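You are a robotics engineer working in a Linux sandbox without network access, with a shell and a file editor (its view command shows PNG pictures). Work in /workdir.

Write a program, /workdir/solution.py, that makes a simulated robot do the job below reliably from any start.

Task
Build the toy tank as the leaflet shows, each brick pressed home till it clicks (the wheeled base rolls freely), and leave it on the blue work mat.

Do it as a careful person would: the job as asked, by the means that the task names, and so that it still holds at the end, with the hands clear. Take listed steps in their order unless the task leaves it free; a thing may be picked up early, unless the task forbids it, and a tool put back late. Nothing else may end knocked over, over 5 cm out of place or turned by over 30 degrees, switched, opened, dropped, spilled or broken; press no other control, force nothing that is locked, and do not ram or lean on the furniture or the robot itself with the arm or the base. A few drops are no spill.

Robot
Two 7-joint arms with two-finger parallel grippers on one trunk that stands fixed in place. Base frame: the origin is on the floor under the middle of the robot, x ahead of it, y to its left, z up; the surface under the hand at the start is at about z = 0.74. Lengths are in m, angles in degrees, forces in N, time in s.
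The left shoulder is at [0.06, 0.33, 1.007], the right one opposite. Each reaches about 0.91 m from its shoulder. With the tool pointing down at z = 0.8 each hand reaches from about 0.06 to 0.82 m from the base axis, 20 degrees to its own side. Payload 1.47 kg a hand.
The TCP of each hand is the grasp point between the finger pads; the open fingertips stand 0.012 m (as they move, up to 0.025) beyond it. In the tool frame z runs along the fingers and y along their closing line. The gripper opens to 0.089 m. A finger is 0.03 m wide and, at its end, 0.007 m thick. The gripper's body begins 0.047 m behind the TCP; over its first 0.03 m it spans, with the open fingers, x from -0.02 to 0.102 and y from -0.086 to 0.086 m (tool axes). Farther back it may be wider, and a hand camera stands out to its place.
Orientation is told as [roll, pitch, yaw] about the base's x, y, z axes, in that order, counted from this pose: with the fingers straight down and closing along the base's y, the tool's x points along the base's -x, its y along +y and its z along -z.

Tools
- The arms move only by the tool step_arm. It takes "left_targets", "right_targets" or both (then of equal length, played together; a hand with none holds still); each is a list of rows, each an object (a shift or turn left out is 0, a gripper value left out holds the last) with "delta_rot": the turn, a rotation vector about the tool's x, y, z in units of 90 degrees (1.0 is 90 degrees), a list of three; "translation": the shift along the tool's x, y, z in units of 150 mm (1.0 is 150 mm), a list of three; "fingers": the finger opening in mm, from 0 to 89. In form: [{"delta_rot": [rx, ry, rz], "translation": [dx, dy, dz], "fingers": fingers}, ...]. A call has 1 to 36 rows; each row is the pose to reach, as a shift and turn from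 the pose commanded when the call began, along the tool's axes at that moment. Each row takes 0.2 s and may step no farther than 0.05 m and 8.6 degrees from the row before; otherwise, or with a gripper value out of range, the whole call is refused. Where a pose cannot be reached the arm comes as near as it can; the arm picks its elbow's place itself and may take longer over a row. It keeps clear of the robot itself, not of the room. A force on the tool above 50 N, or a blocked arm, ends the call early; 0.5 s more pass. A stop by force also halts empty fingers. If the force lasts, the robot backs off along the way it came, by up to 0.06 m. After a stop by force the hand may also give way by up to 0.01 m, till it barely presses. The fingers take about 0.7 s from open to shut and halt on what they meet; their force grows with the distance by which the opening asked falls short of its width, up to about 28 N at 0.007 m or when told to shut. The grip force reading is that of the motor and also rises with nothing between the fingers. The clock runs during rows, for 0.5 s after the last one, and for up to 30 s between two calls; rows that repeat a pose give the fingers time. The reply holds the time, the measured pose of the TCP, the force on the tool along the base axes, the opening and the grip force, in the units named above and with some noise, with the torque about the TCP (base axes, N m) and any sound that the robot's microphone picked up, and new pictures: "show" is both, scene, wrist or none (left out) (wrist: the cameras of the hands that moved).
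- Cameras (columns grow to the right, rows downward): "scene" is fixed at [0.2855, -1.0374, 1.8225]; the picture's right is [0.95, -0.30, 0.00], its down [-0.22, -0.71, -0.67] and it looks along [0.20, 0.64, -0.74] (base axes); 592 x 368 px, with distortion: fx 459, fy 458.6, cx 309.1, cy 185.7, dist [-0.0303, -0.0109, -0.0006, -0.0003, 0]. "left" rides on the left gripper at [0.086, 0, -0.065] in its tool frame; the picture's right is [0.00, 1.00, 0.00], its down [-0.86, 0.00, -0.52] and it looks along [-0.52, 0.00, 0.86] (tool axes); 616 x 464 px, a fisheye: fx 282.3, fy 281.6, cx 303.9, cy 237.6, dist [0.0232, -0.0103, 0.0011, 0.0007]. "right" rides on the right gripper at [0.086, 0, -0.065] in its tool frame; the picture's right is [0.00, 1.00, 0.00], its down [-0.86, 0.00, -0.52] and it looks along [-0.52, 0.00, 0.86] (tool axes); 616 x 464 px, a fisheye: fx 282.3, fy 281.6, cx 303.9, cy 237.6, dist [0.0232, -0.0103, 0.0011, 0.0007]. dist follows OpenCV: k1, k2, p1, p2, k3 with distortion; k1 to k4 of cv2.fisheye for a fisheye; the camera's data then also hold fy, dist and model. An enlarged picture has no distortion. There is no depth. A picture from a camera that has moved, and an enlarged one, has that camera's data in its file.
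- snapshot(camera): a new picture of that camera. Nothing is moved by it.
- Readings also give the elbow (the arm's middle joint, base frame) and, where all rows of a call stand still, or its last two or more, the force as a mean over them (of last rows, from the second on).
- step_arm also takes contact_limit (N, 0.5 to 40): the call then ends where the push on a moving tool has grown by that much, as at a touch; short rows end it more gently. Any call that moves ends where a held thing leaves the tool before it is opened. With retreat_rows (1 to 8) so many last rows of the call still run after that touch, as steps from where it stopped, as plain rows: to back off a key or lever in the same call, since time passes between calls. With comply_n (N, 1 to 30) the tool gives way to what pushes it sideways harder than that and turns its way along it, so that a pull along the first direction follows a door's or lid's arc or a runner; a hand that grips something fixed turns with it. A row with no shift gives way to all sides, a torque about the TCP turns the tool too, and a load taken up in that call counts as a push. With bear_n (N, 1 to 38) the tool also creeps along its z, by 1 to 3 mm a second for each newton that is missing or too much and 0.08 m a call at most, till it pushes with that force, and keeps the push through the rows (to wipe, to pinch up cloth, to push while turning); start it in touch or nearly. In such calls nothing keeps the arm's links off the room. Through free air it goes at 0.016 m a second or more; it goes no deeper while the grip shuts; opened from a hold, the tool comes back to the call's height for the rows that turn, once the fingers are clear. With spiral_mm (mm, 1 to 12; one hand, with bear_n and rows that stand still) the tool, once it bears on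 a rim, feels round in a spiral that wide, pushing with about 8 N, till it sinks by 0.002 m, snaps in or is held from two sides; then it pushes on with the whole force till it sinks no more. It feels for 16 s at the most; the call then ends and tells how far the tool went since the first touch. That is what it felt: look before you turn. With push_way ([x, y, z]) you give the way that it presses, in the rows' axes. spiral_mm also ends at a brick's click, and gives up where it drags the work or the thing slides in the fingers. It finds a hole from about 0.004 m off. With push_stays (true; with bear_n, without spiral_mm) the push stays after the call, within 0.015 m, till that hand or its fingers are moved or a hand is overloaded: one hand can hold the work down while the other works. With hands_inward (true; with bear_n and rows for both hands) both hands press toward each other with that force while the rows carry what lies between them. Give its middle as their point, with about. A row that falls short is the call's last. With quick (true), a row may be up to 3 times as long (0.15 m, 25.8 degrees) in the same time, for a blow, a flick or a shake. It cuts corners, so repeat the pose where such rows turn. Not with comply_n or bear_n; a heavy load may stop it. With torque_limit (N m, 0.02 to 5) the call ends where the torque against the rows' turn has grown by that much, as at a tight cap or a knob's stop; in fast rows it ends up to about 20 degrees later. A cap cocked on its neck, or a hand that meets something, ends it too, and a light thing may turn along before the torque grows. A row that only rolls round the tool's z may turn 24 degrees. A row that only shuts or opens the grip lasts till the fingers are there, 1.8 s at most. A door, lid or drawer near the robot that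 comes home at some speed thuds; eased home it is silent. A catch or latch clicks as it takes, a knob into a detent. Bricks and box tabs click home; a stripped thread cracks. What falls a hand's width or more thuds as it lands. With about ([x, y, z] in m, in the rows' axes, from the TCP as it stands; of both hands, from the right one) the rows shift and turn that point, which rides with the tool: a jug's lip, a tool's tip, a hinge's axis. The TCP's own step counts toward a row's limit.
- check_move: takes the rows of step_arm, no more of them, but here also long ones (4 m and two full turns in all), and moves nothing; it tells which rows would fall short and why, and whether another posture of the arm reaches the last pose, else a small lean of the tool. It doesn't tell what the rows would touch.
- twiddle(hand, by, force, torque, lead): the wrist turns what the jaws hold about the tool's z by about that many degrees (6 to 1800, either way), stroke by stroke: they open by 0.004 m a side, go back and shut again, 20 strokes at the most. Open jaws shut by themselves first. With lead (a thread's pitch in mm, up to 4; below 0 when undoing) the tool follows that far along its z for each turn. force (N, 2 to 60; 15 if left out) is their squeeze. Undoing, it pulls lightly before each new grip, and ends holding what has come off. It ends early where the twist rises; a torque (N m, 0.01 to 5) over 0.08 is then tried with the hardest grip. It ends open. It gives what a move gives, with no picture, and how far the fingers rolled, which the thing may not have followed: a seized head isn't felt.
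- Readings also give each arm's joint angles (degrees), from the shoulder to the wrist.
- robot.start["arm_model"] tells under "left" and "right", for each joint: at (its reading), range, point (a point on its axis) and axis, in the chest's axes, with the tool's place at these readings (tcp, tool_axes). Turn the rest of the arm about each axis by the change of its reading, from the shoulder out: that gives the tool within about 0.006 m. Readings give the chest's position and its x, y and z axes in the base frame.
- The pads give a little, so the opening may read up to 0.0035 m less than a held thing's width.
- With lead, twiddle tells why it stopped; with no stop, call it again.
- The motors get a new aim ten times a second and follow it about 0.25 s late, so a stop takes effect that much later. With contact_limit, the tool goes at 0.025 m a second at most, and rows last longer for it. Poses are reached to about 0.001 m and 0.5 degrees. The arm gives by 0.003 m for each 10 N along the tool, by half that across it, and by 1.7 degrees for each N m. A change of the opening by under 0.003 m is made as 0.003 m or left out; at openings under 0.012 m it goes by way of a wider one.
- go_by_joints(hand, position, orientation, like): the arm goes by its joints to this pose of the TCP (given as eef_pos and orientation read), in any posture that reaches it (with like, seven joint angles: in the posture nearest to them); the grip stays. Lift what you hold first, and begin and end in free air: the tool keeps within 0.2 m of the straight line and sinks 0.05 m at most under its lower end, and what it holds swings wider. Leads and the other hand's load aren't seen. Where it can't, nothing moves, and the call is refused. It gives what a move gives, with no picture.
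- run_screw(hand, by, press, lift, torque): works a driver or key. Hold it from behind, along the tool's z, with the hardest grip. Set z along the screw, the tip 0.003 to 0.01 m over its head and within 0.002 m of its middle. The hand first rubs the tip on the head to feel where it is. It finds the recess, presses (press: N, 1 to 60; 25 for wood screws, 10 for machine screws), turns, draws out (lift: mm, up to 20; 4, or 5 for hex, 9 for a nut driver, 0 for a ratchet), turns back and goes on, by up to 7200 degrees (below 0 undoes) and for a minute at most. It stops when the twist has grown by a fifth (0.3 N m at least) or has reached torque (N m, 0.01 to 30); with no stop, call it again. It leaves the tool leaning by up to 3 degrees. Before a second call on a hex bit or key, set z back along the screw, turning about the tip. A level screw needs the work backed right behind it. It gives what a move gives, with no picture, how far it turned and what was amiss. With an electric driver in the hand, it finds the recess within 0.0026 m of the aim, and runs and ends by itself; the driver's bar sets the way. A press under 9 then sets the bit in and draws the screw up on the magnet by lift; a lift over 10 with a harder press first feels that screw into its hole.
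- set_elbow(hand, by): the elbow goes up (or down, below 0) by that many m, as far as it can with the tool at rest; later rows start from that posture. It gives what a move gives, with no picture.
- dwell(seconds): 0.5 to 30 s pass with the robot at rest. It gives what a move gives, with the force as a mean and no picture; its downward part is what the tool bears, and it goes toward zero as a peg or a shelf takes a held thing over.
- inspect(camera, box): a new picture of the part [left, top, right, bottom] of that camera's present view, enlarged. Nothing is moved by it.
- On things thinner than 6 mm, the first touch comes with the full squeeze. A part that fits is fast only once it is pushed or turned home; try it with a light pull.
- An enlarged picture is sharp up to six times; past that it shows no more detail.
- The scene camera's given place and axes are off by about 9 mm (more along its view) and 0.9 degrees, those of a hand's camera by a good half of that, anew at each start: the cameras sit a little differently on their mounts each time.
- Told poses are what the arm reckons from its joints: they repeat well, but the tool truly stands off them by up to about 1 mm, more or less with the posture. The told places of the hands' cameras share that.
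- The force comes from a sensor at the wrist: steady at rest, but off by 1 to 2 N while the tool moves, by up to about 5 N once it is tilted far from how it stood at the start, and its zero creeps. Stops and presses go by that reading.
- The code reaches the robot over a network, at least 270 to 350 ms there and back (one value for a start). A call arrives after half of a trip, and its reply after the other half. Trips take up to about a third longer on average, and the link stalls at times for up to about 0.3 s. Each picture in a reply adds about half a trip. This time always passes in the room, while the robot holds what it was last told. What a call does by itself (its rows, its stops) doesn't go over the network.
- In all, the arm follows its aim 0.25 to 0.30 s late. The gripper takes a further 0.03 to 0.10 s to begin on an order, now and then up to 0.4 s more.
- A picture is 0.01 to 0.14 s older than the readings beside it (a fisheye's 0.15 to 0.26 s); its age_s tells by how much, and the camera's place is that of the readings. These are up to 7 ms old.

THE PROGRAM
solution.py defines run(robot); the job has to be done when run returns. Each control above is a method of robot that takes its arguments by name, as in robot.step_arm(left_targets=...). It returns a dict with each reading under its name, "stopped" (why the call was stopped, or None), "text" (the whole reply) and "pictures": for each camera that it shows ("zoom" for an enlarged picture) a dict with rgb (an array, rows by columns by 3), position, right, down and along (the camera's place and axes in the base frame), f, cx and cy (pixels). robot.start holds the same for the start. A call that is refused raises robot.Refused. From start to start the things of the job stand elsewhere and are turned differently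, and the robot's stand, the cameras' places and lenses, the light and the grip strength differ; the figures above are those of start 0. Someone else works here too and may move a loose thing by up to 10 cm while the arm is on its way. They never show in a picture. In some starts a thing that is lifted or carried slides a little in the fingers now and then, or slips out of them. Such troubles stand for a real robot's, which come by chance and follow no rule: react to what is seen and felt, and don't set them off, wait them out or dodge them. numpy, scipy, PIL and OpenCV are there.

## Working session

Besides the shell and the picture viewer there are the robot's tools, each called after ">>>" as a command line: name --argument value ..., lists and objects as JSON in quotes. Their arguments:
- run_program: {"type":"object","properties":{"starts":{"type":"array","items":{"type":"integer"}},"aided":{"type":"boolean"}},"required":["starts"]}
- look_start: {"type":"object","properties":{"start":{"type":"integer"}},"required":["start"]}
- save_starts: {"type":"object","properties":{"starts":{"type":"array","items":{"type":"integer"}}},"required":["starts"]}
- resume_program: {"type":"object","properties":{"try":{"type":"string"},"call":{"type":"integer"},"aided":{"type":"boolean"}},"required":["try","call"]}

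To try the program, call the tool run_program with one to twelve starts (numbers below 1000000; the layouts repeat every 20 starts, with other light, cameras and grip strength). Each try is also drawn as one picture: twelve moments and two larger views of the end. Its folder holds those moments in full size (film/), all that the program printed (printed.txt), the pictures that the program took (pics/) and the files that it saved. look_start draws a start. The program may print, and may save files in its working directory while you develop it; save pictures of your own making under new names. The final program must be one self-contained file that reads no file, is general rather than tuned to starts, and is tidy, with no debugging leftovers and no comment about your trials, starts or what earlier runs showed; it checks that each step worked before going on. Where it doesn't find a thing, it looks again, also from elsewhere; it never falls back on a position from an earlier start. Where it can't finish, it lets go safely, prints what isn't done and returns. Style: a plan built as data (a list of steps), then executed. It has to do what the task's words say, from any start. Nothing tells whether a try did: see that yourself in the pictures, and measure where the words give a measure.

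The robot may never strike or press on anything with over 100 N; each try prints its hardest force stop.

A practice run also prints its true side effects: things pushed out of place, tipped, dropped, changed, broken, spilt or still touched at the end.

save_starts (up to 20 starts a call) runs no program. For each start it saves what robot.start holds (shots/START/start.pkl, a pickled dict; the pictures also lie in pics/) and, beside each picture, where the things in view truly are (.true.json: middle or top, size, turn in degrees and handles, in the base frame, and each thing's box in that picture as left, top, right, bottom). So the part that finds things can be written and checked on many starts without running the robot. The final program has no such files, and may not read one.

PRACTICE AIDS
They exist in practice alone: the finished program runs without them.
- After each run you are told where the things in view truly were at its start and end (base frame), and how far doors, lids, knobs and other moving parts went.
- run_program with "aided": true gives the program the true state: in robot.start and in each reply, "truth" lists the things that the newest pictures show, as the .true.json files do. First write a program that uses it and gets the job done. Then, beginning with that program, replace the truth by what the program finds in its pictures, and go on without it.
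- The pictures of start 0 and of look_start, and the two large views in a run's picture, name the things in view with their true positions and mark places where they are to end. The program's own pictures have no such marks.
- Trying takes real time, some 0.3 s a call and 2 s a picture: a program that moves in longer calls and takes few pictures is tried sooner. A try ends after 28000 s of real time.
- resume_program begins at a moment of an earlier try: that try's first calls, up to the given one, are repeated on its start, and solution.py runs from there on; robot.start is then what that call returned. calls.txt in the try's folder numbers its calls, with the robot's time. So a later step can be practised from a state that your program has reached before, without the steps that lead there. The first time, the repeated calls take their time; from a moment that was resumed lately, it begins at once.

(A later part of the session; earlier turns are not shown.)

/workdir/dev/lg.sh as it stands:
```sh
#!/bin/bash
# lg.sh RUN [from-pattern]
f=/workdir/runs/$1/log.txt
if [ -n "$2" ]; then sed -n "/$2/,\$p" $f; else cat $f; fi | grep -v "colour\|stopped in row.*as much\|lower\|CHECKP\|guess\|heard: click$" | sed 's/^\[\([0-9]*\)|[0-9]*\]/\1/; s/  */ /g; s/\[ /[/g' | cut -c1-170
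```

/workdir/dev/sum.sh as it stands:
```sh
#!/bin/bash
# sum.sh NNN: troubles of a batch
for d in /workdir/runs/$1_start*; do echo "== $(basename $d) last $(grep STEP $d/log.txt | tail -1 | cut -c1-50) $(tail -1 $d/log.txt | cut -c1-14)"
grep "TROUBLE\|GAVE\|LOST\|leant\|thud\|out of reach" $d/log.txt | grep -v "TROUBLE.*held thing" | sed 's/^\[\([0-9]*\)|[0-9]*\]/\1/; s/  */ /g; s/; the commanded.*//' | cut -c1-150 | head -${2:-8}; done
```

>>> run_program --starts '[40,41,42,43,45,47,48,49,50,52,53,54]'

```text
start 40: the program ran to its end; ended at 1916 s after 1001 calls; force stops 0; side effects: none; picture: runs/046_start40/film.png
truly, at the start (base frame, m): blue work mat top [0.55, -0.05, 0.742], turned -90.0 degrees; dark grey wheeled base middle [0.597, -0.353, 0.758], turned -108.0 degrees; black two-by-six building plate middle [0.627, 0.261, 0.745], turned -118.0 degrees; black two-by-six building plate middle [0.474, 0.16, 0.745], turned -174.0 degrees; black two-by-six building plate middle [0.407, -0.54, 0.745], turned -137.0 degrees; green two-by-six brick middle [0.494, 0.366, 0.752], turned 10.0 degrees; green two-by-six brick middle [0.46, 0.25, 0.752], turned -108.0 degrees; yellow round brick middle [0.404, 0.291, 0.752], turned 81.0 degrees; yellow round brick middle [0.372, -0.111, 0.752], turned 147.0 degrees; green two-by-four sloped brick middle [0.758, 0.2, 0.752], turned 133.0 degrees; beige two-by-four building plate middle [0.468, -0.423, 0.745], turned 150.0 degrees; grey round brick middle [0.586, 0.146, 0.752], turned -159.0 degrees; light green two-by-four sloped brick middle [0.365, 0.051, 0.752], turned -152.0 degrees; light green two-by-four brick middle [0.499, 0.54, 0.752], turned -86.0 degrees; brown round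 brick middle [0.567, -0.241, 0.752], turned 120.0 degrees; dark grey one-by-eight brick middle [0.383, -0.33, 0.752], turned 70.0 degrees
truly, at the end (base frame, m): blue work mat top [0.55, -0.05, 0.742], turned -90.0 degrees; dark grey wheeled base middle [0.536, -0.069, 0.76], turned -62.0 degrees; black two-by-six building plate middle [0.559, -0.111, 0.779], turned -152.0 degrees; black two-by-six building plate middle [0.513, -0.027, 0.779], turned -152.0 degrees; black two-by-six building plate middle [0.536, -0.069, 0.779], turned 28.0 degrees; green two-by-six brick middle [0.557, -0.04, 0.792], turned 118.0 degrees; green two-by-six brick middle [0.5, -0.07, 0.792], turned 118.0 degrees; yellow round brick middle [0.598, -0.099, 0.792], turned 140.0 degrees; yellow round brick middle [0.527, -0.137, 0.792], turned 145.0 degrees; green two-by-four sloped brick middle [0.559, -0.111, 0.792], turned -62.0 degrees; beige two-by-four building plate middle [0.513, -0.027, 0.805], turned -152.0 degrees; grey round brick middle [0.548, -0.108, 0.811], turned 155.0 degrees; light green two-by-four sloped brick middle [0.544, -0.083, 0.811], turned -62.0 degrees; light green two-by-four brick middle [0.529, -0.055, 0.811], turned 28.0 degrees; brown round brick middle [0.513, -0.027, 0.818], turned -152.0 degrees; dark grey one-by-eight brick middle [0.544, -0.101, 0.831], turned 118.0 degrees
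The tank stands on the mat, and all 19 parts clicked home.

start 41: the program ran to its end; ended at 1940 s after 1014 calls; force stops 0; side effects: none; picture: runs/046_start41/film.png
truly, at the start (base frame, m): blue work mat top [0.6, 0.0, 0.742], turned -90.0 degrees; dark grey wheeled base middle [0.545, -0.279, 0.758], turned 31.0 degrees; black two-by-six building plate middle [0.599, 0.473, 0.745], turned -172.0 degrees; black two-by-six building plate middle [0.58, 0.204, 0.745], turned 61.0 degrees; black two-by-six building plate middle [0.409, -0.117, 0.745], turned 97.0 degrees; green two-by-six brick middle [0.696, 0.349, 0.752], turned 148.0 degrees; green two-by-six brick middle [0.449, 0.165, 0.752], turned 16.0 degrees; yellow round brick middle [0.417, 0.327, 0.752], turned 35.0 degrees; yellow round brick middle [0.461, -0.434, 0.752], turned 139.0 degrees; green two-by-four sloped brick middle [0.667, 0.224, 0.752], turned -134.0 degrees; beige two-by-four building plate middle [0.545, -0.449, 0.745], turned -152.0 degrees; grey round brick middle [0.487, 0.346, 0.752], turned -27.0 degrees; light green two-by-four sloped brick middle [0.711, -0.221, 0.752], turned -29.0 degrees; light green two-by-four brick middle [0.418, 0.417, 0.752], turned 110.0 degrees; brown round brick middle [0.436, -0.026, 0.752], turned 103.0 degrees; dark grey one-by-eight brick middle [0.42, -0.247, 0.752], turned 96.0 degrees
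truly, at the end (base frame, m): blue work mat top [0.6, 0.0, 0.742], turned -90.0 degrees; dark grey wheeled base middle [0.593, -0.01, 0.76], turned 123.0 degrees; black two-by-six building plate middle [0.619, -0.051, 0.779], turned -147.0 degrees; black two-by-six building plate middle [0.567, 0.03, 0.779], turned 33.0 degrees; black two-by-six building plate middle [0.593, -0.01, 0.779], turned 33.0 degrees; green two-by-six brick middle [0.611, 0.021, 0.792], turned -57.0 degrees; green two-by-six brick middle [0.558, -0.014, 0.792], turned 123.0 degrees; yellow round brick middle [0.657, -0.036, 0.792], turned 22.0 degrees; yellow round brick middle [0.59, -0.079, 0.792], turned -173.0 degrees; green two-by-four sloped brick middle [0.619, -0.05, 0.792], turned -57.0 degrees; beige two-by-four building plate middle [0.567, 0.03, 0.805], turned -147.0 degrees; grey round brick middle [0.608, -0.048, 0.811], turned -41.0 degrees; light green two-by-four sloped brick middle [0.602, -0.023, 0.811], turned -57.0 degrees; light green two-by-four brick middle [0.585, 0.003, 0.811], turned -147.0 degrees; brown round brick middle [0.567, 0.03, 0.818], turned 123.0 degrees; dark grey one-by-eight brick middle [0.604, -0.041, 0.831], turned 123.0 degrees
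The tank stands on the mat, and all 19 parts clicked home.

start 42: the program ran to its end; ended at 837 s after 428 calls; force stops 0; side effects: none; picture: runs/046_start42/film.png
truly, at the start (base frame, m): blue work mat top [0.45, -0.1, 0.742], turned -90.0 degrees; dark grey wheeled base middle [0.613, -0.382, 0.758], turned 103.0 degrees; black two-by-six building plate middle [0.534, 0.213, 0.745], turned 10.0 degrees; black two-by-six building plate middle [0.346, 0.2, 0.745], turned -105.0 degrees; black two-by-six building plate middle [0.296, -0.335, 0.745], turned 126.0 degrees; green two-by-six brick middle [0.329, 0.315, 0.752], turned -99.0 degrees; green two-by-six brick middle [0.463, 0.082, 0.752], turned -179.0 degrees; yellow round brick middle [0.334, 0.453, 0.752], turned 101.0 degrees; yellow round brick middle [0.372, -0.383, 0.752], turned -85.0 degrees; green two-by-four sloped brick middle [0.286, -0.016, 0.752], turned -94.0 degrees; beige two-by-four building plate middle [0.458, -0.551, 0.745], turned -159.0 degrees; grey round brick middle [0.249, 0.202, 0.752], turned 117.0 degrees; light green two-by-four sloped brick middle [0.48, -0.4, 0.752], turned 79.0 degrees; light green two-by-four brick middle [0.263, 0.107, 0.752], turned -76.0 degrees; brown round brick middle [0.266, -0.437, 0.752], turned -130.0 degrees; dark grey one-by-eight brick middle [0.264, -0.143, 0.752], turned 130.0 degrees
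truly, at the end (base frame, m): blue work mat top [0.45, -0.1, 0.742], turned -90.0 degrees; dark grey wheeled base middle [0.452, -0.134, 0.76], turned 117.0 degrees; black two-by-six building plate middle [0.43, -0.091, 0.779], turned -153.0 degrees; black two-by-six building plate middle [0.474, -0.177, 0.779], turned -153.0 degrees; black two-by-six building plate middle [0.452, -0.134, 0.779], turned -153.0 degrees; green two-by-six brick middle [0.329, 0.315, 0.752], turned -99.0 degrees; green two-by-six brick middle [0.488, -0.133, 0.792], turned 117.0 degrees; yellow round brick middle [0.334, 0.453, 0.752], turned 101.0 degrees; yellow round brick middle [0.372, -0.383, 0.752], turned -85.0 degrees; green two-by-four sloped brick middle [0.286, -0.016, 0.752], turned -94.0 degrees; beige two-by-four building plate middle [0.458, -0.551, 0.745], turned -159.0 degrees; grey round brick middle [0.249, 0.202, 0.752], turned 117.0 degrees; light green two-by-four sloped brick middle [0.48, -0.4, 0.752], turned 79.0 degrees; light green two-by-four brick middle [0.263, 0.107, 0.752], turned -76.0 degrees; brown round brick middle [0.266, -0.437, 0.752], turned -130.0 degrees; dark grey one-by-eight brick middle [0.264, -0.143, 0.752], turned 130.0 degrees
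Stopped, because the right hand fell short. Not done:
  press on a green 2x6 brick (picture 3)
  press on a green slope (picture 4)
  press on a yellow round brick (picture 4)
  press on a yellow round brick (picture 4)
  press on a grey round brick (picture 5)
  press on a beige 2x4 plate (picture 5)
  press on a light green slope (picture 6)
  press on a light green 2x4 brick (picture 6)
  press on a brown round brick (picture 7)
  press on a dark grey 1x8 brick (picture 7)
  press on a black round brick (picture 8)
  press on a light green 1x3 brick (picture 8)
  press on a green 2x3 plate (picture 9)
  press on a black round brick (picture 9)
  press on a beige round plate (picture 10)
  leave the tank on the mat

start 43: the program ran to its end; ended at 1557 s after 769 calls; force stops 1, the hardest at 50 N; side effects: none; picture: runs/046_start43/film.png
truly, at the start (base frame, m): blue work mat top [0.55, -0.15, 0.742], turned -90.0 degrees; dark grey wheeled base middle [0.654, -0.408, 0.758], turned 161.0 degrees; black two-by-six building plate middle [0.526, 0.368, 0.745], turned 159.0 degrees; black two-by-six building plate middle [0.533, 0.252, 0.745], turned -70.0 degrees; black two-by-six building plate middle [0.392, -0.118, 0.746], turned 36.0 degrees; green two-by-six brick middle [0.66, 0.2, 0.752], turned -171.0 degrees; green two-by-six brick middle [0.502, 0.076, 0.752], turned -94.0 degrees; yellow round brick middle [0.376, 0.229, 0.752], turned 95.0 degrees; yellow round brick middle [0.409, -0.511, 0.752], turned -36.0 degrees; green two-by-four sloped brick middle [0.456, 0.25, 0.752], turned 25.0 degrees; beige two-by-four building plate middle [0.494, -0.632, 0.745], turned -76.0 degrees; grey round brick middle [0.647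, 0.253, 0.752], turned 128.0 degrees; light green two-by-four sloped brick middle [0.518, -0.351, 0.752], turned -172.0 degrees; light green two-by-four brick middle [0.427, 0.15, 0.752], turned 174.0 degrees; brown round brick middle [0.621, -0.537, 0.752], turned 52.0 degrees; dark grey one-by-eight brick middle [0.442, -0.318, 0.752], turned -58.0 degrees
truly, at the end (base frame, m): dark grey wheeled base middle [0.527, -0.169, 0.76], turned 111.0 degrees; black two-by-six building plate middle [0.544, -0.213, 0.779], turned -159.0 degrees; black two-by-six building plate middle [0.509, -0.124, 0.779], turned 21.0 degrees; black two-by-six building plate middle [0.527, -0.169, 0.779], turned 21.0 degrees; green two-by-six brick middle [0.551, -0.142, 0.792], turned -69.0 degrees; green two-by-six brick middle [0.491, -0.165, 0.792], turned -69.0 degrees; yellow round brick middle [0.584, -0.207, 0.792], turned 59.0 degrees; yellow round brick middle [0.509, -0.235, 0.792], turned 16.0 degrees; green two-by-four sloped brick middle [0.544, -0.213, 0.792], turned -69.0 degrees; beige two-by-four building plate middle [0.509, -0.124, 0.805], turned 21.0 degrees; grey round brick middle [0.534, -0.209, 0.811], turned 119.0 degrees; light green two-by-four sloped brick middle [0.532, -0.184, 0.811], turned -69.0 degrees; light green two-by-four brick middle [0.521, -0.154, 0.811], turned -159.0 degrees; brown round brick middle [0.509, -0.124, 0.818], turned -159.0 degrees; dark grey one-by-eight brick middle [0.531, -0.201, 0.831], turned 111.0 degrees; light green one-by-three brick middle [0.531, -0.158, 0.831], turned -69.0 degrees
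The tank stands on the mat, and all 19 parts clicked home.

start 45: the program ran to its end; ended at 1286 s after 679 calls; force stops 0; side effects: none; picture: runs/046_start45/film.png
truly, at the start (base frame, m): blue work mat top [0.45, -0.15, 0.742], turned -90.0 degrees; dark grey wheeled base middle [0.563, -0.482, 0.758], turned -173.0 degrees; black two-by-six building plate middle [0.387, 0.265, 0.745], turned 99.0 degrees; black two-by-six building plate middle [0.413, 0.113, 0.745], turned -134.0 degrees; black two-by-six building plate middle [0.298, -0.364, 0.745], turned 39.0 degrees; green two-by-six brick middle [0.556, 0.158, 0.752], turned -102.0 degrees; green two-by-six brick middle [0.532, 0.03, 0.752], turned -9.0 degrees; yellow round brick middle [0.255, -0.277, 0.752], turned 140.0 degrees; yellow round brick middle [0.308, -0.298, 0.752], turned -6.0 degrees; green two-by-four sloped brick middle [0.326, 0.125, 0.752], turned 19.0 degrees; beige two-by-four building plate middle [0.449, -0.612, 0.745], turned 46.0 degrees; grey round brick middle [0.325, 0.344, 0.752], turned 112.0 degrees; light green two-by-four sloped brick middle [0.452, -0.355, 0.752], turned -98.0 degrees; light green two-by-four brick middle [0.464, 0.246, 0.752], turned -154.0 degrees; brown round brick middle [0.386, -0.47, 0.752], turned 155.0 degrees; dark grey one-by-eight brick middle [0.267, -0.144, 0.752], turned -123.0 degrees
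truly, at the end (base frame, m): dark grey wheeled base middle [0.462, -0.14, 0.76], turned -66.0 degrees; black two-by-six building plate middle [0.482, -0.184, 0.779], turned 24.0 degrees; black two-by-six building plate middle [0.443, -0.096, 0.779], turned -156.0 degrees; black two-by-six building plate middle [0.462, -0.14, 0.779], turned 24.0 degrees; green two-by-six brick middle [0.485, -0.112, 0.792], turned -66.0 degrees; green two-by-six brick middle [0.426, -0.138, 0.792], turned -66.0 degrees; yellow round brick middle [0.448, -0.207, 0.792], turned 149.0 degrees; yellow round brick middle [0.521, -0.175, 0.792], turned 17.0 degrees; green two-by-four sloped brick middle [0.482, -0.184, 0.792], turned -66.0 degrees; beige two-by-four building plate middle [0.443, -0.096, 0.805], turned 24.0 degrees; grey round brick middle [0.471, -0.18, 0.811], turned 75.0 degrees; light green two-by-four sloped brick middle [0.469, -0.154, 0.811], turned -66.0 degrees; light green two-by-four brick middle [0.456, -0.125, 0.811], turned -156.0 degrees; brown round brick middle [0.443, -0.096, 0.818], turned -66.0 degrees; dark grey one-by-eight brick middle [0.468, -0.172, 0.831], turned -66.0 degrees; light green one-by-three brick middle [0.466, -0.129, 0.831], turned -66.0 degrees
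The tank stands on the mat, and all 19 parts clicked home.

start 47: the program ran to its end; ended at 1495 s after 753 calls; force stops 0; side effects: none; picture: runs/046_start47/film.png
truly, at the start (base frame, m): blue work mat top [0.6, -0.1, 0.742], turned -90.0 degrees; dark grey wheeled base middle [0.615, -0.509, 0.758], turned -5.0 degrees; black two-by-six building plate middle [0.53, 0.483, 0.745], turned -16.0 degrees; black two-by-six building plate middle [0.637, 0.124, 0.745], turned -87.0 degrees; black two-by-six building plate middle [0.529, -0.37, 0.745], turned 159.0 degrees; green two-by-six brick middle [0.609, 0.275, 0.752], turned -85.0 degrees; green two-by-six brick middle [0.694, 0.265, 0.752], turned -105.0 degrees; yellow round brick middle [0.487, 0.09, 0.752], turned 170.0 degrees; yellow round brick middle [0.588, -0.591, 0.752], turned -78.0 degrees; green two-by-four sloped brick middle [0.55, 0.322, 0.752], turned -13.0 degrees; beige two-by-four building plate middle [0.751, -0.368, 0.745], turned -100.0 degrees; grey round brick middle [0.46, 0.242, 0.752], turned -110.0 degrees; light green two-by-four sloped brick middle [0.415, -0.307, 0.752], turned 39.0 degrees; light green two-by-four brick middle [0.564, 0.119, 0.752], turned -31.0 degrees; brown round brick middle [0.488, -0.468, 0.752], turned -108.0 degrees; dark grey one-by-eight brick middle [0.437, -0.029, 0.752], turned 76.0 degrees
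truly, at the end (base frame, m): dark grey wheeled base middle [0.576, -0.13, 0.76], turned 111.0 degrees; black two-by-six building plate middle [0.594, -0.175, 0.779], turned 21.0 degrees; black two-by-six building plate middle [0.559, -0.085, 0.779], turned -159.0 degrees; black two-by-six building plate middle [0.576, -0.13, 0.779], turned -159.0 degrees; green two-by-six brick middle [0.541, -0.127, 0.792], turned -69.0 degrees; green two-by-six brick middle [0.6, -0.103, 0.792], turned -69.0 degrees; yellow round brick middle [0.634, -0.168, 0.792], turned 145.0 degrees; yellow round brick middle [0.559, -0.197, 0.792], turned -26.0 degrees; green two-by-four sloped brick middle [0.594, -0.175, 0.792], turned -69.0 degrees; beige two-by-four building plate middle [0.559, -0.085, 0.805], turned -159.0 degrees; grey round brick middle [0.583, -0.17, 0.811], turned -149.0 degrees; light green two-by-four sloped brick middle [0.582, -0.145, 0.811], turned -69.0 degrees; light green two-by-four brick middle [0.571, -0.115, 0.811], turned 21.0 degrees; brown round brick middle [0.559, -0.085, 0.818], turned 21.0 degrees; dark grey one-by-eight brick middle [0.581, -0.163, 0.831], turned 111.0 degrees; light green one-by-three brick middle [0.581, -0.119, 0.831], turned 111.0 degrees
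The tank stands on the mat, and all 19 parts clicked home.

start 48: the program ran to its end; ended at 1486 s after 771 calls; force stops 0; side effects: none; picture: runs/046_start48/film.png
truly, at the start (base frame, m): blue work mat top [0.5, -0.1, 0.742], turned -90.0 degrees; dark grey wheeled base middle [0.652, -0.411, 0.758], turned -26.0 degrees; black two-by-six building plate middle [0.617, 0.111, 0.745], turned 67.0 degrees; black two-by-six building plate middle [0.37, 0.051, 0.745], turned -118.0 degrees; black two-by-six building plate middle [0.332, -0.233, 0.745], turned -145.0 degrees; green two-by-six brick middle [0.452, 0.184, 0.752], turned -8.0 degrees; green two-by-six brick middle [0.5, 0.104, 0.752], turned -19.0 degrees; yellow round brick middle [0.287, 0.136, 0.752], turned -134.0 degrees; yellow round brick middle [0.453, -0.419, 0.752], turned -137.0 degrees; green two-by-four sloped brick middle [0.32, -0.093, 0.752], turned -110.0 degrees; beige two-by-four building plate middle [0.531, -0.535, 0.745], turned -128.0 degrees; grey round brick middle [0.477, 0.311, 0.752], turned -32.0 degrees; light green two-by-four sloped brick middle [0.512, -0.309, 0.752], turned 111.0 degrees; light green two-by-four brick middle [0.388, 0.398, 0.752], turned -110.0 degrees; brown round brick middle [0.4, -0.333, 0.752], turned 124.0 degrees; dark grey one-by-eight brick middle [0.373, -0.535, 0.752], turned -102.0 degrees
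truly, at the end (base frame, m): blue work mat top [0.5, -0.1, 0.742], turned -90.0 degrees; dark grey wheeled base middle [0.494, -0.108, 0.76], turned -63.0 degrees; black two-by-six building plate middle [0.515, -0.15, 0.779], turned 27.0 degrees; black two-by-six building plate middle [0.472, -0.065, 0.779], turned -153.0 degrees; black two-by-six building plate middle [0.494, -0.108, 0.779], turned -153.0 degrees; green two-by-six brick middle [0.515, -0.079, 0.792], turned 117.0 degrees; green two-by-six brick middle [0.458, -0.108, 0.792], turned 117.0 degrees; yellow round brick middle [0.555, -0.139, 0.792], turned -167.0 degrees; yellow round brick middle [0.484, -0.176, 0.792], turned -80.0 degrees; green two-by-four sloped brick middle [0.516, -0.15, 0.792], turned -63.0 degrees; beige two-by-four building plate middle [0.472, -0.065, 0.805], turned -153.0 degrees; grey round brick middle [0.505, -0.147, 0.811], turned -49.0 degrees; light green two-by-four sloped brick middle [0.501, -0.122, 0.811], turned -63.0 degrees; light green two-by-four brick middle [0.486, -0.093, 0.811], turned 27.0 degrees; brown round brick middle [0.472, -0.065, 0.818], turned -153.0 degrees; dark grey one-by-eight brick middle [0.501, -0.14, 0.831], turned 117.0 degrees
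The tank stands on the mat, and all 19 parts clicked home.

start 49: the program ran to its end; ended at 1451 s after 756 calls; force stops 0; side effects: none; picture: runs/046_start49/film.png
truly, at the start (base frame, m): blue work mat top [0.6, -0.05, 0.742], turned -90.0 degrees; dark grey wheeled base middle [0.654, -0.375, 0.758], turned 160.0 degrees; black two-by-six building plate middle [0.616, 0.202, 0.745], turned -4.0 degrees; black two-by-six building plate middle [0.429, 0.089, 0.745], turned -11.0 degrees; black two-by-six building plate middle [0.603, -0.236, 0.745], turned 115.0 degrees; green two-by-six brick middle [0.687, 0.127, 0.752], turned 36.0 degrees; green two-by-six brick middle [0.654, 0.271, 0.752], turned -164.0 degrees; yellow round brick middle [0.438, -0.245, 0.752], turned 162.0 degrees; yellow round brick middle [0.719, -0.245, 0.752], turned -118.0 degrees; green two-by-four sloped brick middle [0.546, 0.406, 0.752], turned -19.0 degrees; beige two-by-four building plate middle [0.468, -0.412, 0.745], turned -13.0 degrees; grey round brick middle [0.47, -0.097, 0.752], turned 10.0 degrees; light green two-by-four sloped brick middle [0.416, -0.038, 0.752], turned -63.0 degrees; light green two-by-four brick middle [0.466, 0.371, 0.752], turned 112.0 degrees; brown round brick middle [0.423, -0.101, 0.752], turned 15.0 degrees; dark grey one-by-eight brick middle [0.483, -0.282, 0.752], turned -95.0 degrees
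truly, at the end (base frame, m): blue work mat top [0.6, -0.05, 0.742], turned -90.0 degrees; dark grey wheeled base middle [0.594, -0.026, 0.76], turned 119.0 degrees; black two-by-six building plate middle [0.618, -0.068, 0.779], turned 29.0 degrees; black two-by-six building plate middle [0.571, 0.016, 0.779], turned 29.0 degrees; black two-by-six building plate middle [0.594, -0.026, 0.779], turned -151.0 degrees; green two-by-six brick middle [0.559, -0.027, 0.792], turned 119.0 degrees; green two-by-six brick middle [0.615, 0.004, 0.792], turned -61.0 degrees; yellow round brick middle [0.587, -0.094, 0.792], turned 176.0 degrees; yellow round brick middle [0.657, -0.056, 0.792], turned 1.0 degrees; green two-by-four sloped brick middle [0.618, -0.068, 0.792], turned -61.0 degrees; beige two-by-four building plate middle [0.571, 0.016, 0.805], turned 29.0 degrees; grey round brick middle [0.607, -0.065, 0.811], turned -126.0 degrees; light green two-by-four sloped brick middle [0.602, -0.04, 0.811], turned -61.0 degrees; light green two-by-four brick middle [0.587, -0.012, 0.811], turned -151.0 degrees; brown round brick middle [0.571, 0.016, 0.818], turned 119.0 degrees; dark grey one-by-eight brick middle [0.603, -0.058, 0.831], turned 119.0 degrees
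The tank stands on the mat, and all 19 parts clicked home.

start 50: the program ran to its end; ended at 1322 s after 695 calls; force stops 0; side effects: none; picture: runs/046_start50/film.png
truly, at the start (base frame, m): blue work mat top [0.5, -0.1, 0.742], turned -90.0 degrees; dark grey wheeled base middle [0.593, -0.414, 0.758], turned -7.0 degrees; black two-by-six building plate middle [0.383, 0.347, 0.745], turned 156.0 degrees; black two-by-six building plate middle [0.344, -0.02, 0.745], turned -64.0 degrees; black two-by-six building plate middle [0.3, -0.38, 0.745], turned -87.0 degrees; green two-by-six brick middle [0.614, 0.091, 0.752], turned 98.0 degrees; green two-by-six brick middle [0.521, 0.085, 0.752], turned 62.0 degrees; yellow round brick middle [0.466, 0.263, 0.752], turned -146.0 degrees; yellow round brick middle [0.462, -0.312, 0.752], turned 7.0 degrees; green two-by-four sloped brick middle [0.426, 0.183, 0.752], turned 144.0 degrees; beige two-by-four building plate middle [0.447, -0.523, 0.745], turned 94.0 degrees; grey round brick middle [0.322, 0.165, 0.752], turned 5.0 degrees; light green two-by-four sloped brick middle [0.526, -0.262, 0.752], turned -76.0 degrees; light green two-by-four brick middle [0.63, 0.251, 0.752], turned 128.0 degrees; brown round brick middle [0.399, -0.296, 0.752], turned -32.0 degrees; dark grey one-by-eight brick middle [0.398, -0.587, 0.752], turned -84.0 degrees
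truly, at the end (base frame, m): dark grey wheeled base middle [0.485, -0.102, 0.76], turned 116.0 degrees; black two-by-six building plate middle [0.506, -0.146, 0.779], turned 26.0 degrees; black two-by-six building plate middle [0.464, -0.059, 0.779], turned -154.0 degrees; black two-by-six building plate middle [0.485, -0.102, 0.779], turned 26.0 degrees; green two-by-six brick middle [0.507, -0.074, 0.792], turned 116.0 degrees; green two-by-six brick middle [0.449, -0.102, 0.792], turned 116.0 degrees; yellow round brick middle [0.545, -0.135, 0.792], turned -166.0 degrees; yellow round brick middle [0.473, -0.17, 0.792], turned 33.0 degrees; green two-by-four sloped brick middle [0.506, -0.145, 0.792], turned -64.0 degrees; beige two-by-four building plate middle [0.464, -0.059, 0.805], turned -154.0 degrees; grey round brick middle [0.495, -0.142, 0.811], turned -29.0 degrees; light green two-by-four sloped brick middle [0.492, -0.117, 0.811], turned -64.0 degrees; light green two-by-four brick middle [0.478, -0.088, 0.811], turned -154.0 degrees; brown round brick middle [0.464, -0.059, 0.818], turned 116.0 degrees; dark grey one-by-eight brick middle [0.492, -0.134, 0.83], turned 116.0 degrees; light green one-by-three brick middle [0.489, -0.092, 0.831], turned -64.0 degrees
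The tank stands on the mat, and all 19 parts clicked home.

start 52: the program ran to its end; ended at 1846 s after 943 calls; force stops 0; side effects: none; picture: runs/046_start52/film.png
truly, at the start (base frame, m): blue work mat top [0.65, -0.1, 0.742], turned -90.0 degrees; dark grey wheeled base middle [0.769, -0.469, 0.758], turned -42.0 degrees; black two-by-six building plate middle [0.726, 0.189, 0.745], turned -3.0 degrees; black two-by-six building plate middle [0.61, 0.047, 0.747], turned 10.0 degrees; black two-by-six building plate middle [0.505, -0.309, 0.745], turned -7.0 degrees; green two-by-six brick middle [0.847, 0.259, 0.752], turned -118.0 degrees; green two-by-six brick middle [0.613, 0.232, 0.752], turned -126.0 degrees; yellow round brick middle [0.611, 0.138, 0.752], turned 78.0 degrees; yellow round brick middle [0.445, -0.185, 0.752], turned -45.0 degrees; green two-by-four sloped brick middle [0.506, 0.197, 0.752], turned -58.0 degrees; beige two-by-four building plate middle [0.623, -0.352, 0.745], turned 24.0 degrees; grey round brick middle [0.689, 0.111, 0.752], turned 133.0 degrees; light green two-by-four sloped brick middle [0.448, -0.08, 0.752], turned 155.0 degrees; light green two-by-four brick middle [0.591, 0.36, 0.752], turned 26.0 degrees; brown round brick middle [0.505, -0.217, 0.752], turned 83.0 degrees; dark grey one-by-eight brick middle [0.584, -0.517, 0.752], turned 55.0 degrees
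truly, at the end (base frame, m): blue work mat top [0.65, -0.1, 0.742], turned -90.0 degrees; dark grey wheeled base middle [0.623, -0.126, 0.76], turned -71.0 degrees; black two-by-six building plate middle [0.638, -0.171, 0.779], turned 19.0 degrees; black two-by-six building plate middle [0.607, -0.08, 0.779], turned 19.0 degrees; black two-by-six building plate middle [0.623, -0.126, 0.779], turned 19.0 degrees; green two-by-six brick middle [0.648, -0.1, 0.792], turned -71.0 degrees; green two-by-six brick middle [0.587, -0.121, 0.792], turned -71.0 degrees; yellow round brick middle [0.679, -0.166, 0.792], turned 67.0 degrees; yellow round brick middle [0.603, -0.192, 0.792], turned 4.0 degrees; green two-by-four sloped brick middle [0.638, -0.171, 0.792], turned -71.0 degrees; beige two-by-four building plate middle [0.607, -0.08, 0.805], turned 19.0 degrees; grey round brick middle [0.628, -0.166, 0.811], turned 151.0 degrees; light green two-by-four sloped brick middle [0.628, -0.141, 0.811], turned -71.0 degrees; light green two-by-four brick middle [0.617, -0.11, 0.811], turned 19.0 degrees; brown round brick middle [0.607, -0.08, 0.818], turned 19.0 degrees; dark grey one-by-eight brick middle [0.625, -0.158, 0.831], turned 109.0 degrees
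The tank stands on the mat, and all 19 parts clicked home.

start 53: the program ran to its end; ended at 1357 s after 725 calls; force stops 0; side effects: none; picture: runs/046_start53/film.png
truly, at the start (base frame, m): blue work mat top [0.55, -0.15, 0.742], turned -90.0 degrees; dark grey wheeled base middle [0.597, -0.446, 0.758], turned -46.0 degrees; black two-by-six building plate middle [0.371, 0.051, 0.745], turned -123.0 degrees; black two-by-six building plate middle [0.358, -0.157, 0.745], turned 93.0 degrees; black two-by-six building plate middle [0.42, -0.3, 0.746], turned 6.0 degrees; green two-by-six brick middle [0.664, 0.249, 0.752], turned 102.0 degrees; green two-by-six brick middle [0.481, 0.117, 0.752], turned 82.0 degrees; yellow round brick middle [0.535, 0.029, 0.752], turned -28.0 degrees; yellow round brick middle [0.419, -0.579, 0.752], turned -152.0 degrees; green two-by-four sloped brick middle [0.419, 0.316, 0.752], turned 150.0 degrees; beige two-by-four building plate middle [0.47, -0.578, 0.745], turned 83.0 degrees; grey round brick middle [0.386, -0.075, 0.752], turned 100.0 degrees; light green two-by-four sloped brick middle [0.65, -0.3, 0.753], turned 0.0 degrees; light green two-by-four brick middle [0.385, 0.147, 0.752], turned 158.0 degrees; brown round brick middle [0.326, -0.277, 0.752], turned -44.0 degrees; dark grey one-by-eight brick middle [0.381, -0.431, 0.752], turned -5.0 degrees
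truly, at the end (base frame, m): dark grey wheeled base middle [0.534, -0.15, 0.76], turned -69.0 degrees; black two-by-six building plate middle [0.551, -0.195, 0.779], turned -159.0 degrees; black two-by-six building plate middle [0.534, -0.15, 0.779], turned 21.0 degrees; black two-by-six building plate middle [0.517, -0.105, 0.779], turned 21.0 degrees; green two-by-six brick middle [0.558, -0.124, 0.792], turned 111.0 degrees; green two-by-six brick middle [0.498, -0.147, 0.792], turned 111.0 degrees; yellow round brick middle [0.591, -0.188, 0.792], turned -36.0 degrees; yellow round brick middle [0.516, -0.217, 0.792], turned -101.0 degrees; green two-by-four sloped brick middle [0.551, -0.195, 0.792], turned -69.0 degrees; beige two-by-four building plate middle [0.517, -0.105, 0.805], turned -159.0 degrees; grey round brick middle [0.541, -0.19, 0.811], turned 76.0 degrees; light green two-by-four sloped brick middle [0.54, -0.165, 0.811], turned -69.0 degrees; light green two-by-four brick middle [0.528, -0.135, 0.811], turned -159.0 degrees; brown round brick middle [0.517, -0.105, 0.818], turned 21.0 degrees; dark grey one-by-eight brick middle [0.538, -0.183, 0.831], turned 111.0 degrees; light green one-by-three brick middle [0.539, -0.14, 0.831], turned 111.0 degrees
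The tank stands on the mat, and all 19 parts clicked home.

start 54: the program ran to its end; ended at 1466 s after 751 calls; force stops 0; side effects: none; picture: runs/046_start54/film.png
truly, at the start (base frame, m): blue work mat top [0.55, -0.15, 0.742], turned -90.0 degrees; dark grey wheeled base middle [0.608, -0.423, 0.758], turned -177.0 degrees; black two-by-six building plate middle [0.617, 0.083, 0.745], turned 89.0 degrees; black two-by-six building plate middle [0.383, 0.043, 0.745], turned -83.0 degrees; black two-by-six building plate middle [0.383, -0.511, 0.745], turned 24.0 degrees; green two-by-six brick middle [0.512, 0.37, 0.752], turned -50.0 degrees; green two-by-six brick middle [0.383, 0.325, 0.752], turned 6.0 degrees; yellow round brick middle [0.429, 0.273, 0.752], turned 70.0 degrees; yellow round brick middle [0.357, -0.292, 0.752], turned -171.0 degrees; green two-by-four sloped brick middle [0.559, 0.224, 0.752], turned -57.0 degrees; beige two-by-four building plate middle [0.549, -0.321, 0.745], turned 42.0 degrees; grey round brick middle [0.348, 0.243, 0.752], turned 156.0 degrees; light green two-by-four sloped brick middle [0.395, -0.077, 0.752], turned 13.0 degrees; light green two-by-four brick middle [0.721, 0.196, 0.752], turned -64.0 degrees; brown round brick middle [0.566, -0.515, 0.752], turned 129.0 degrees; dark grey one-by-eight brick middle [0.465, -0.309, 0.753], turned 73.0 degrees
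truly, at the end (base frame, m): blue work mat top [0.55, -0.15, 0.742], turned -90.0 degrees; dark grey wheeled base middle [0.55, -0.12, 0.76], turned -68.0 degrees; black two-by-six building plate middle [0.568, -0.164, 0.779], turned 22.0 degrees; black two-by-six building plate middle [0.532, -0.075, 0.779], turned -158.0 degrees; black two-by-six building plate middle [0.55, -0.12, 0.779], turned 22.0 degrees; green two-by-six brick middle [0.574, -0.093, 0.792], turned 112.0 degrees; green two-by-six brick middle [0.515, -0.117, 0.792], turned 112.0 degrees; yellow round brick middle [0.608, -0.157, 0.792], turned 107.0 degrees; yellow round brick middle [0.534, -0.187, 0.792], turned -150.0 degrees; green two-by-four sloped brick middle [0.568, -0.164, 0.792], turned -68.0 degrees; beige two-by-four building plate middle [0.532, -0.075, 0.805], turned 22.0 degrees; grey round brick middle [0.558, -0.16, 0.811], turned 119.0 degrees; light green two-by-four sloped brick middle [0.556, -0.135, 0.811], turned -68.0 degrees; light green two-by-four brick middle [0.544, -0.105, 0.811], turned 22.0 degrees; brown round brick middle [0.532, -0.075, 0.818], turned -68.0 degrees; dark grey one-by-eight brick middle [0.555, -0.152, 0.831], turned 112.0 degrees
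The tank stands on the mat, and all 19 parts clicked home.
```

```bash
cd /workdir; dev/sum.sh 046 5; for d in runs/046_*; do echo -n "$(grep -c 'heard: click' $d/log.txt) "; done
```

```text
== 046_start40 last [1852|1850] STEP 18 beige round plate [1908|1896]   
1638 TROUBLE the green 2x3 plate did not find its studs
== 046_start41 last [1878|1885] STEP 18 beige round plate [1932|1942]   
906 TROUBLE the green slope did not click home
1622 LOST black round brick [512.2 44.6 874.4] after 4.90 [ 60.1 -92.9 104. ] to tank 96.49
== 046_start42 last [817|881] STEP 4 green 2x6 brick [836|893] GAVE
299 LOST black 2x6 plate [405.8 24.2 805.6] after 7.00 [ 60.1 -175.8 38.1] to tank 160.56
715 reply right right hand out of reach, approached as far as the arm can: row 7 (row 7: the arm would meet the other arm; short by 0.018 m and 5.0 de
716 reply right right hand out of reach, approached as far as the arm can: row 1 (row 1: the arm would meet the other arm; short by 0.009 m and 2.0 de
716 TROUBLE the right hand fell short
721 reply right right hand out of reach, approached as far as the arm can: row 1 (row 1: the arm would meet the other arm; short by 0.015 m and 4.0 de
== 046_start43 last [1502|1446] STEP 18 beige round plate [1544|1497] CH
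586 TROUBLE the right hand was stopped: stopped in row 3 (right hand): the force on the tool passed its limit at 50 N (the readings are from after the
== 046_start45 last [1230|1300] STEP 18 beige round plate [1273|1352] CH
== 046_start47 last [1436|1401] STEP 18 beige round plate [1482|1446] CH
== 046_start48 last [1427|1440] STEP 18 beige round plate [1473|1484] CH
== 046_start49 last [1391|1368] STEP 18 beige round plate [1438|1423] CH
1091 LOST dark grey 1x8 brick [ 534. -146.3 815.7] after 5.00 [ 48.4 107.7 44.8] to tank 133.20
== 046_start50 last [1264|1244] STEP 18 beige round plate [1309|1296] CH
== 046_start52 last [1786|1724] STEP 18 beige round plate [1839|1770]   
== 046_start53 last [1299|1331] STEP 18 beige round plate [1344|1371] CH
== 046_start54 last [1406|1380] STEP 18 beige round plate [1460|1440]   
19 19 4 19 19 20 19 19 19 19 20 19 
```

```bash
cd /workdir; grep -v "colour\|guess\|lower" runs/046_start42/log.txt | sed -n '/STEP 4/,$p' | head -22 | cut -c1-330
```

```text
[707|815] STEP 4 green 2x6 brick
[707|815] fetch green 2x6 brick [329.23 313.27] 0 47.60 7.60
[715|818]   reply right right hand out of reach, approached as far as the arm can: row 7 (row 7: the arm would meet the other arm; short by 0.018 m and 5.0 degrees)
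[715|818]   joints [ 57.6  55.7  16.6  58.3 -15.   68.   -4.1] [ 336.8   302.6   824.5     0.12   -0.34 -103.1 ] twist 190.36 [ 191.9  -94.  1131.1]
[716|819]   reply right right hand out of reach, approached as far as the arm can: row 1 (row 1: the arm would meet the other arm; short by 0.009 m and 2.0 degrees)
[716|819]   joints [ 57.6  55.5  16.6  58.5 -15.   67.8  -3.9] [ 336.7   302.5   824.5     0.21   -0.27 -103.2 ] twist 190.26 [ 191.9  -94.  1131.1]
[716|819] TROUBLE the right hand fell short
[720|821] STEP 4 green 2x6 brick
[720|821] fetch green 2x6 brick [329.23 313.27] 0 47.60 7.60
[721|822]   reply right right hand out of reach, approached as far as the arm can: row 1 (row 1: the arm would meet the other arm; short by 0.015 m and 4.0 degrees)
[721|822]   joints [ 58.4  54.1  17.1  52.1 -14.5  75.5  -5.5] [ 335.8   305.2   878.8     0.22   -0.27 -102.2 ] twist 191.14 [ 187.   -95.1 1138.1]
[721|822] TROUBLE the right hand fell short
[738|833] STEP 4 green 2x6 brick
[738|833] fetch green 2x6 brick [329.23 313.27] 0 47.60 7.60
[748|839]   reply right right hand out of reach, approached as far as the arm can: row 5 (row 5: the arm would meet the other arm; short by 0.016 m and 1.0 degrees)
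[748|839]   joints [ 57.3  55.   17.6  59.7 -15.4  67.3  -7.1] [329.2  303.3  824.4    0.01   0.16 -99.2 ] twist 193.88 [ 191.9  -94.8 1133.9]
[749|840]   reply right right hand out of reach, approached as far as the arm can: row 1 (row 1: the arm would meet the other arm; short by 0.008 m and 0.0 degrees)
[749|840]   joints [ 57.2  54.8  17.6  60.1 -15.4  67.   -7.1] [329.1  303.2  824.4    0.1    0.23 -99.2 ] twist 193.89 [ 191.9  -96.1 1135.1]
[749|840] TROUBLE the right hand fell short
[752|842] STEP 4 green 2x6 brick
[752|842] fetch green 2x6 brick [329.23 313.27] 0 47.60 7.60
[753|842]   reply right right hand out of reach, approached as far as the arm can: row 1 (row 1: the arm would meet the other arm; short by 0.013 m and 1.0 degrees)
```

View /workdir/runs/046_start42/film.png

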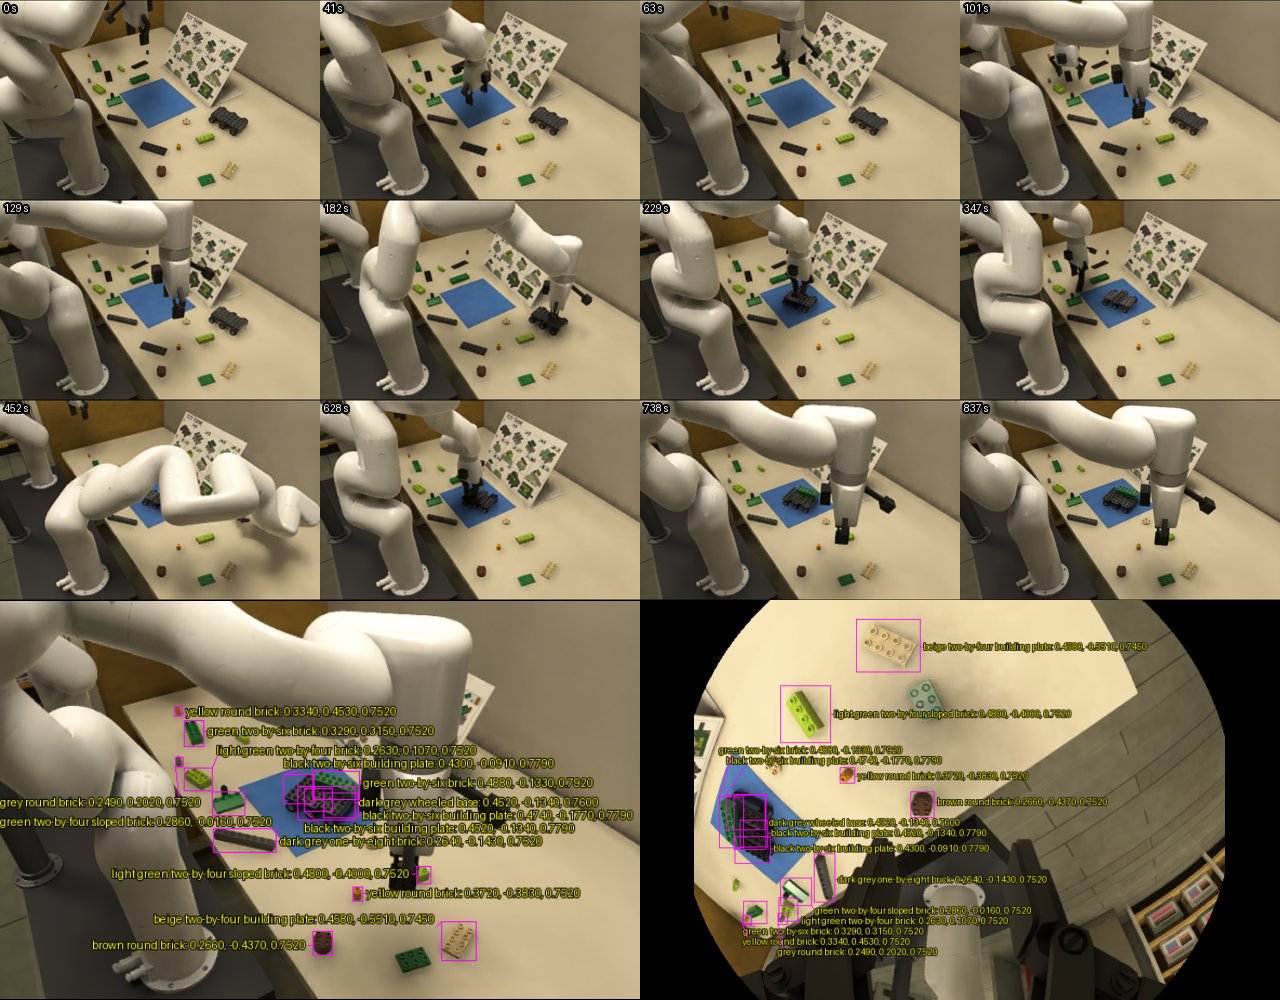

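```bash
cd /workdir; dev/lg.sh 046_start43 | grep -B16 -A22 "TROUBLE" | cut -c1-200
```

```text
554 bear 4.00 [-0.03 0.09 3.38 0.02 -0.12 -0.18] [0.15 -1.87 4.9 ] 0
559 bear 4.00 [-0.51 -0.05 3.28 0.02 -0.12 -0.28] [-0.04 -0.09 3.3 ] 0
561 bear 20.30 [0.24 -0.25 2.38 0.12 -0.32 -0.28] [0.08 -2.06 17.6 ] 0
563 bear 29.00 [0.95 -0.23 1.28 0.23 0.18 -0.17] [-0.36 -2.11 27.3 ] 0
567 eased [0.6 -0.05 1.78 -0.07 0.28 -0.27] [-0.05 1.3 2.7 ]
567 load [-0.02 -0.06 0. ] [0.01 -0.03 0.17] 0.83
567 load [-0.03 -0.06 0.02] [0.01 -0.02 0.17] 0.82
567 tank [0.28 0.15 0.36 -0. 0. 0.02] 0.87
567 seen [0.26 -0.2 1.78 -0.11 0.27 -0.12]
571 tank [0.62 0.11 0.11 -0. 0. -0.06] 0.82
571 check [0. -0. 1.62 0.34 0.54 -0. ] 0.82
579 push 4 [0.25 0.05 1.37 0.4 -0.2 0. ] [-0.21 -2.27 4.9 ] 0
581 push 12 [0.22 -0.04 1.07 0.4 0.1 -0. ] [-0.12 -1.45 9.2 ] 0
583 push 20 [0.47 0.08 -0.03 0.1 0.4 -0. ] [-0.16 -2.72 19. ] 0
584 push 26 [0.29 1.32 0.07 0.1 0.2 0.1 ] [-0.06 -2.43 25.2 ] 0
586 reply right heard: click | stopped in row 3 (right hand): the force on the tool passed its limit at 50 N (the readings are from after the stop); the commanded pose is
586 TROUBLE the right hand was stopped: stopped in row 3 (right hand): the force on the tool passed its limit at 50 N (the readings are from after the stop); the commande
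589 STEP 2 black 2x6 plate
592 tank [0.39 -0.15 0.1 -0. 0. 0.19] 0.83
592 check [0. -0. 0.1 0.03 0.53 -0. ] 0.83
592 STEP 3 green 2x6 brick
592 fetch green 2x6 brick [502.46 76.69] 0 47.60 7.41
597 elbow right -64.17 [257.9 -233. 1206.9] [245.8 -220.9 1211.9]
597 close look green 2x6 brick [0.67 -1.32 -0.04 -0.06 -0.02 0.1 ] 0.89
603 table touch True -0.08 [0.7 0.6 1. ]
606 gripped 31.50 31.60 28.00 [-0.32 0.29 0.09 0.2 -0.1 0.07]
612 load [0.3 0.01 0.12] [-0.04 0.1 0.28] 0.85
612 load [-0. -0.01 0.33] [-0.07 0.22 0.28] 0.85
612 tank [1.09 0.97 0.04 -0. 0. -0.21] 0.84
620 lined [-0.1 -0.25 6.35 -0.04 0. 0.27] [0.3 0.2 0.4]
622 bear 4.00 [0. 0.03 3.45 -0.04 0. 0.27] [-0.12 -2.31 5.5 ] 0
627 bear 4.00 [0.32 -0.03 3.35 -0.14 0. 0.27] [-0.08 0.35 3.4 ] 0
629 bear 20.30 [-0.23 -0.1 2.95 0.36 -0. 0.27] [-0.05 -1.26 17.1 ] 0
631 bear 29.00 [-0.2 0.22 -0.64 0.56 -0.1 0.17] [0.04 -3.32 27. ] 1
635 eased [0.1 0.43 0.16 -0.04 -0.1 0.17] [-0.17 -1.32 2. ]
638 tank [-0.48 0.87 -0.11 -0. 0. 0.16] 0.84
638 check [-0. -0. 0.29 0.54 0.08 0. ] 0.87
638 STEP 4 green 2x6 brick
638 shift left green 2x6 brick [660.26 200.5 ] y 0 0
```

```bash
cd /workdir; dev/lg.sh 046_start40 "STEP 16" | grep -v "elbow" | awk '/lined|bear 23|seen|pull|TROUBLE|early|fetch|gripped|check|click/ || (/load/ && !s++)' | head -44 | cut -c1-130
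```

```text
1448 fetch green 2x3 plate [381.26 -225.92] 180 47.60 7.54
1460 gripped 31.50 31.60 28.20 [-0.08 0.28 0.03 -0.1 0.2 -0.06]
1466 load [1.38 0.14 0.03] [-0. -0.54 0.01] 0.85
1475 lined [0.21 -0.34 6.64 0. -0.06 -0. ] [0.3 -0.8 0.7]
1485 bear 23.00 [-0.78 0.06 3.27 0.8 0.14 -0.1 ] [0.86 -1.15 20. ] 0
1492 pull 0.57 [-0.2 -0.82 0.57 -0.31 0.01 0.03] 0.91
1504 lined [-0.11 -1.05 5.88 -0.13 0.27 -0.16] [0.4 -0.4 0.5]
1514 bear 23.00 [-0.26 0. 3.95 0.47 0.07 0.05] [1.02 -1.69 20.7 ] 0
1521 pull 0.61 [0.01 -0.05 0.6 -0.25 0.08 -0.07] 0.90
1533 lined [-0.28 -1.01 6.85 0.04 -0.04 -0.02] [0.3 -0.7 0.3]
1543 bear 23.00 [-0.94 1.03 3.91 0.44 0.36 -0.11] [0.92 -2.09 21.7 ] 0
1550 pull 0.66 [0.22 -0.55 0.66 -0.32 0.02 0.03] 0.91
1561 lined [0.36 -0.81 6.34 -0.01 -0.01 -0.15] [0.3 -0.9 0.6]
1572 bear 23.00 [0.12 1.65 3.65 0.69 0.09 -0.13] [0.56 -3.6 21.9 ] 0
1577 pull 0.60 [-0.3 -0.29 0.59 -0.26 0.06 -0.07] 0.89
1588 lined [0.13 -1.03 6.45 -0.56 0.06 -0.12] [0.1 -0.7 0.3]
1599 bear 23.00 [0.12 0.66 3.67 0.34 0.17 0.21] [0.72 -2.89 21.9 ] 0
1606 pull 0.56 [0.22 -0.37 0.56 -0.27 0.02 0.04] 0.90
1617 lined [-0.18 0.62 6.2 -0.2 -0.29 0.05] [0.1 -0.7 0.5]
1628 bear 23.00 [-0.45 2.18 3.52 0.5 -0.18 0.08] [0.57 -3.15 21.8 ] 0
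1635 pull 0.31 [-0.45 -0.3 0.31 -0.33 0.01 -0.01] 0.90
1638 TROUBLE the green 2x3 plate did not find its studs
1652 fetch green 2x3 plate [387.6 -77.79] 180 47.60 7.12
1669 gripped 31.50 31.60 28.00 [0.14 0.09 -0.26 -0.1 -0.1 0.17]
1688 lined [-0.02 -0.47 6.21 0.08 0.11 -0.34] [0.2 -0.5 0.4]
1698 bear 23.00 [0.15 0.9 3.7 0.78 0.01 -0.24] [0.42 -3.86 21.9 ] 0
1706 pull 0.45 [0.39 -0.21 0.45 -0.35 -0.03 0.06] 0.90
1717 lined [-0.4 -0.24 6.24 0.05 -0.09 -0.04] [0.3 -0.4 0.4]
1728 bear 23.00 [-0.42 0.65 3.46 0.85 0.11 -0.03] [0.27 -2.87 20.5 ] 0
1734 pull 0.53 [0.21 -0.28 0.52 -0.31 0.04 0. ] 0.91
1746 lined [-0.75 -0.09 5.98 0.01 0.16 -0.05] [0.3 -0.7 0.4]
1756 bear 23.00 [-0.8 -0.1 -0.23 0.41 0.07 0.06] [0.09 -4.25 22.2 ] 1
1765 check [-0. 0. 0.72 -0.43 0.16 0. ] 0.91
1787 gripped 15.70 15.60 28.10 [-0.01 -0.32 -0.07 0.3 -0.1 -0.2 ]
1802 fetch black round brick [499.97 103.48] 180 31.60 7.50
1824 gripped 15.70 15.60 27.50 [-0.01 -0.32 -0.57 -0.2 0.3 0. ]
1837 lined [-0.47 -0.75 6.64 -0.32 0.1 -0.1 ] [0.4 -0.5 0.5]
1852 check [-0. -0. -0.27 0.02 -0.22 0. ] 0.89
1852 fetch beige round plate [540.33 -520.74] 180 47.60 5.66
1867 gripped 31.50 31.60 27.80 [-0.72 0.12 -0.33 -0.2 -0.2 0.29]
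1885 lined [0.42 -0.59 6.34 -0.1 -0.3 0.05] [0.2 -0.5 0.4]
1900 check [-0. 0. 0.87 -0.33 -0.19 0. ] 0.82
```

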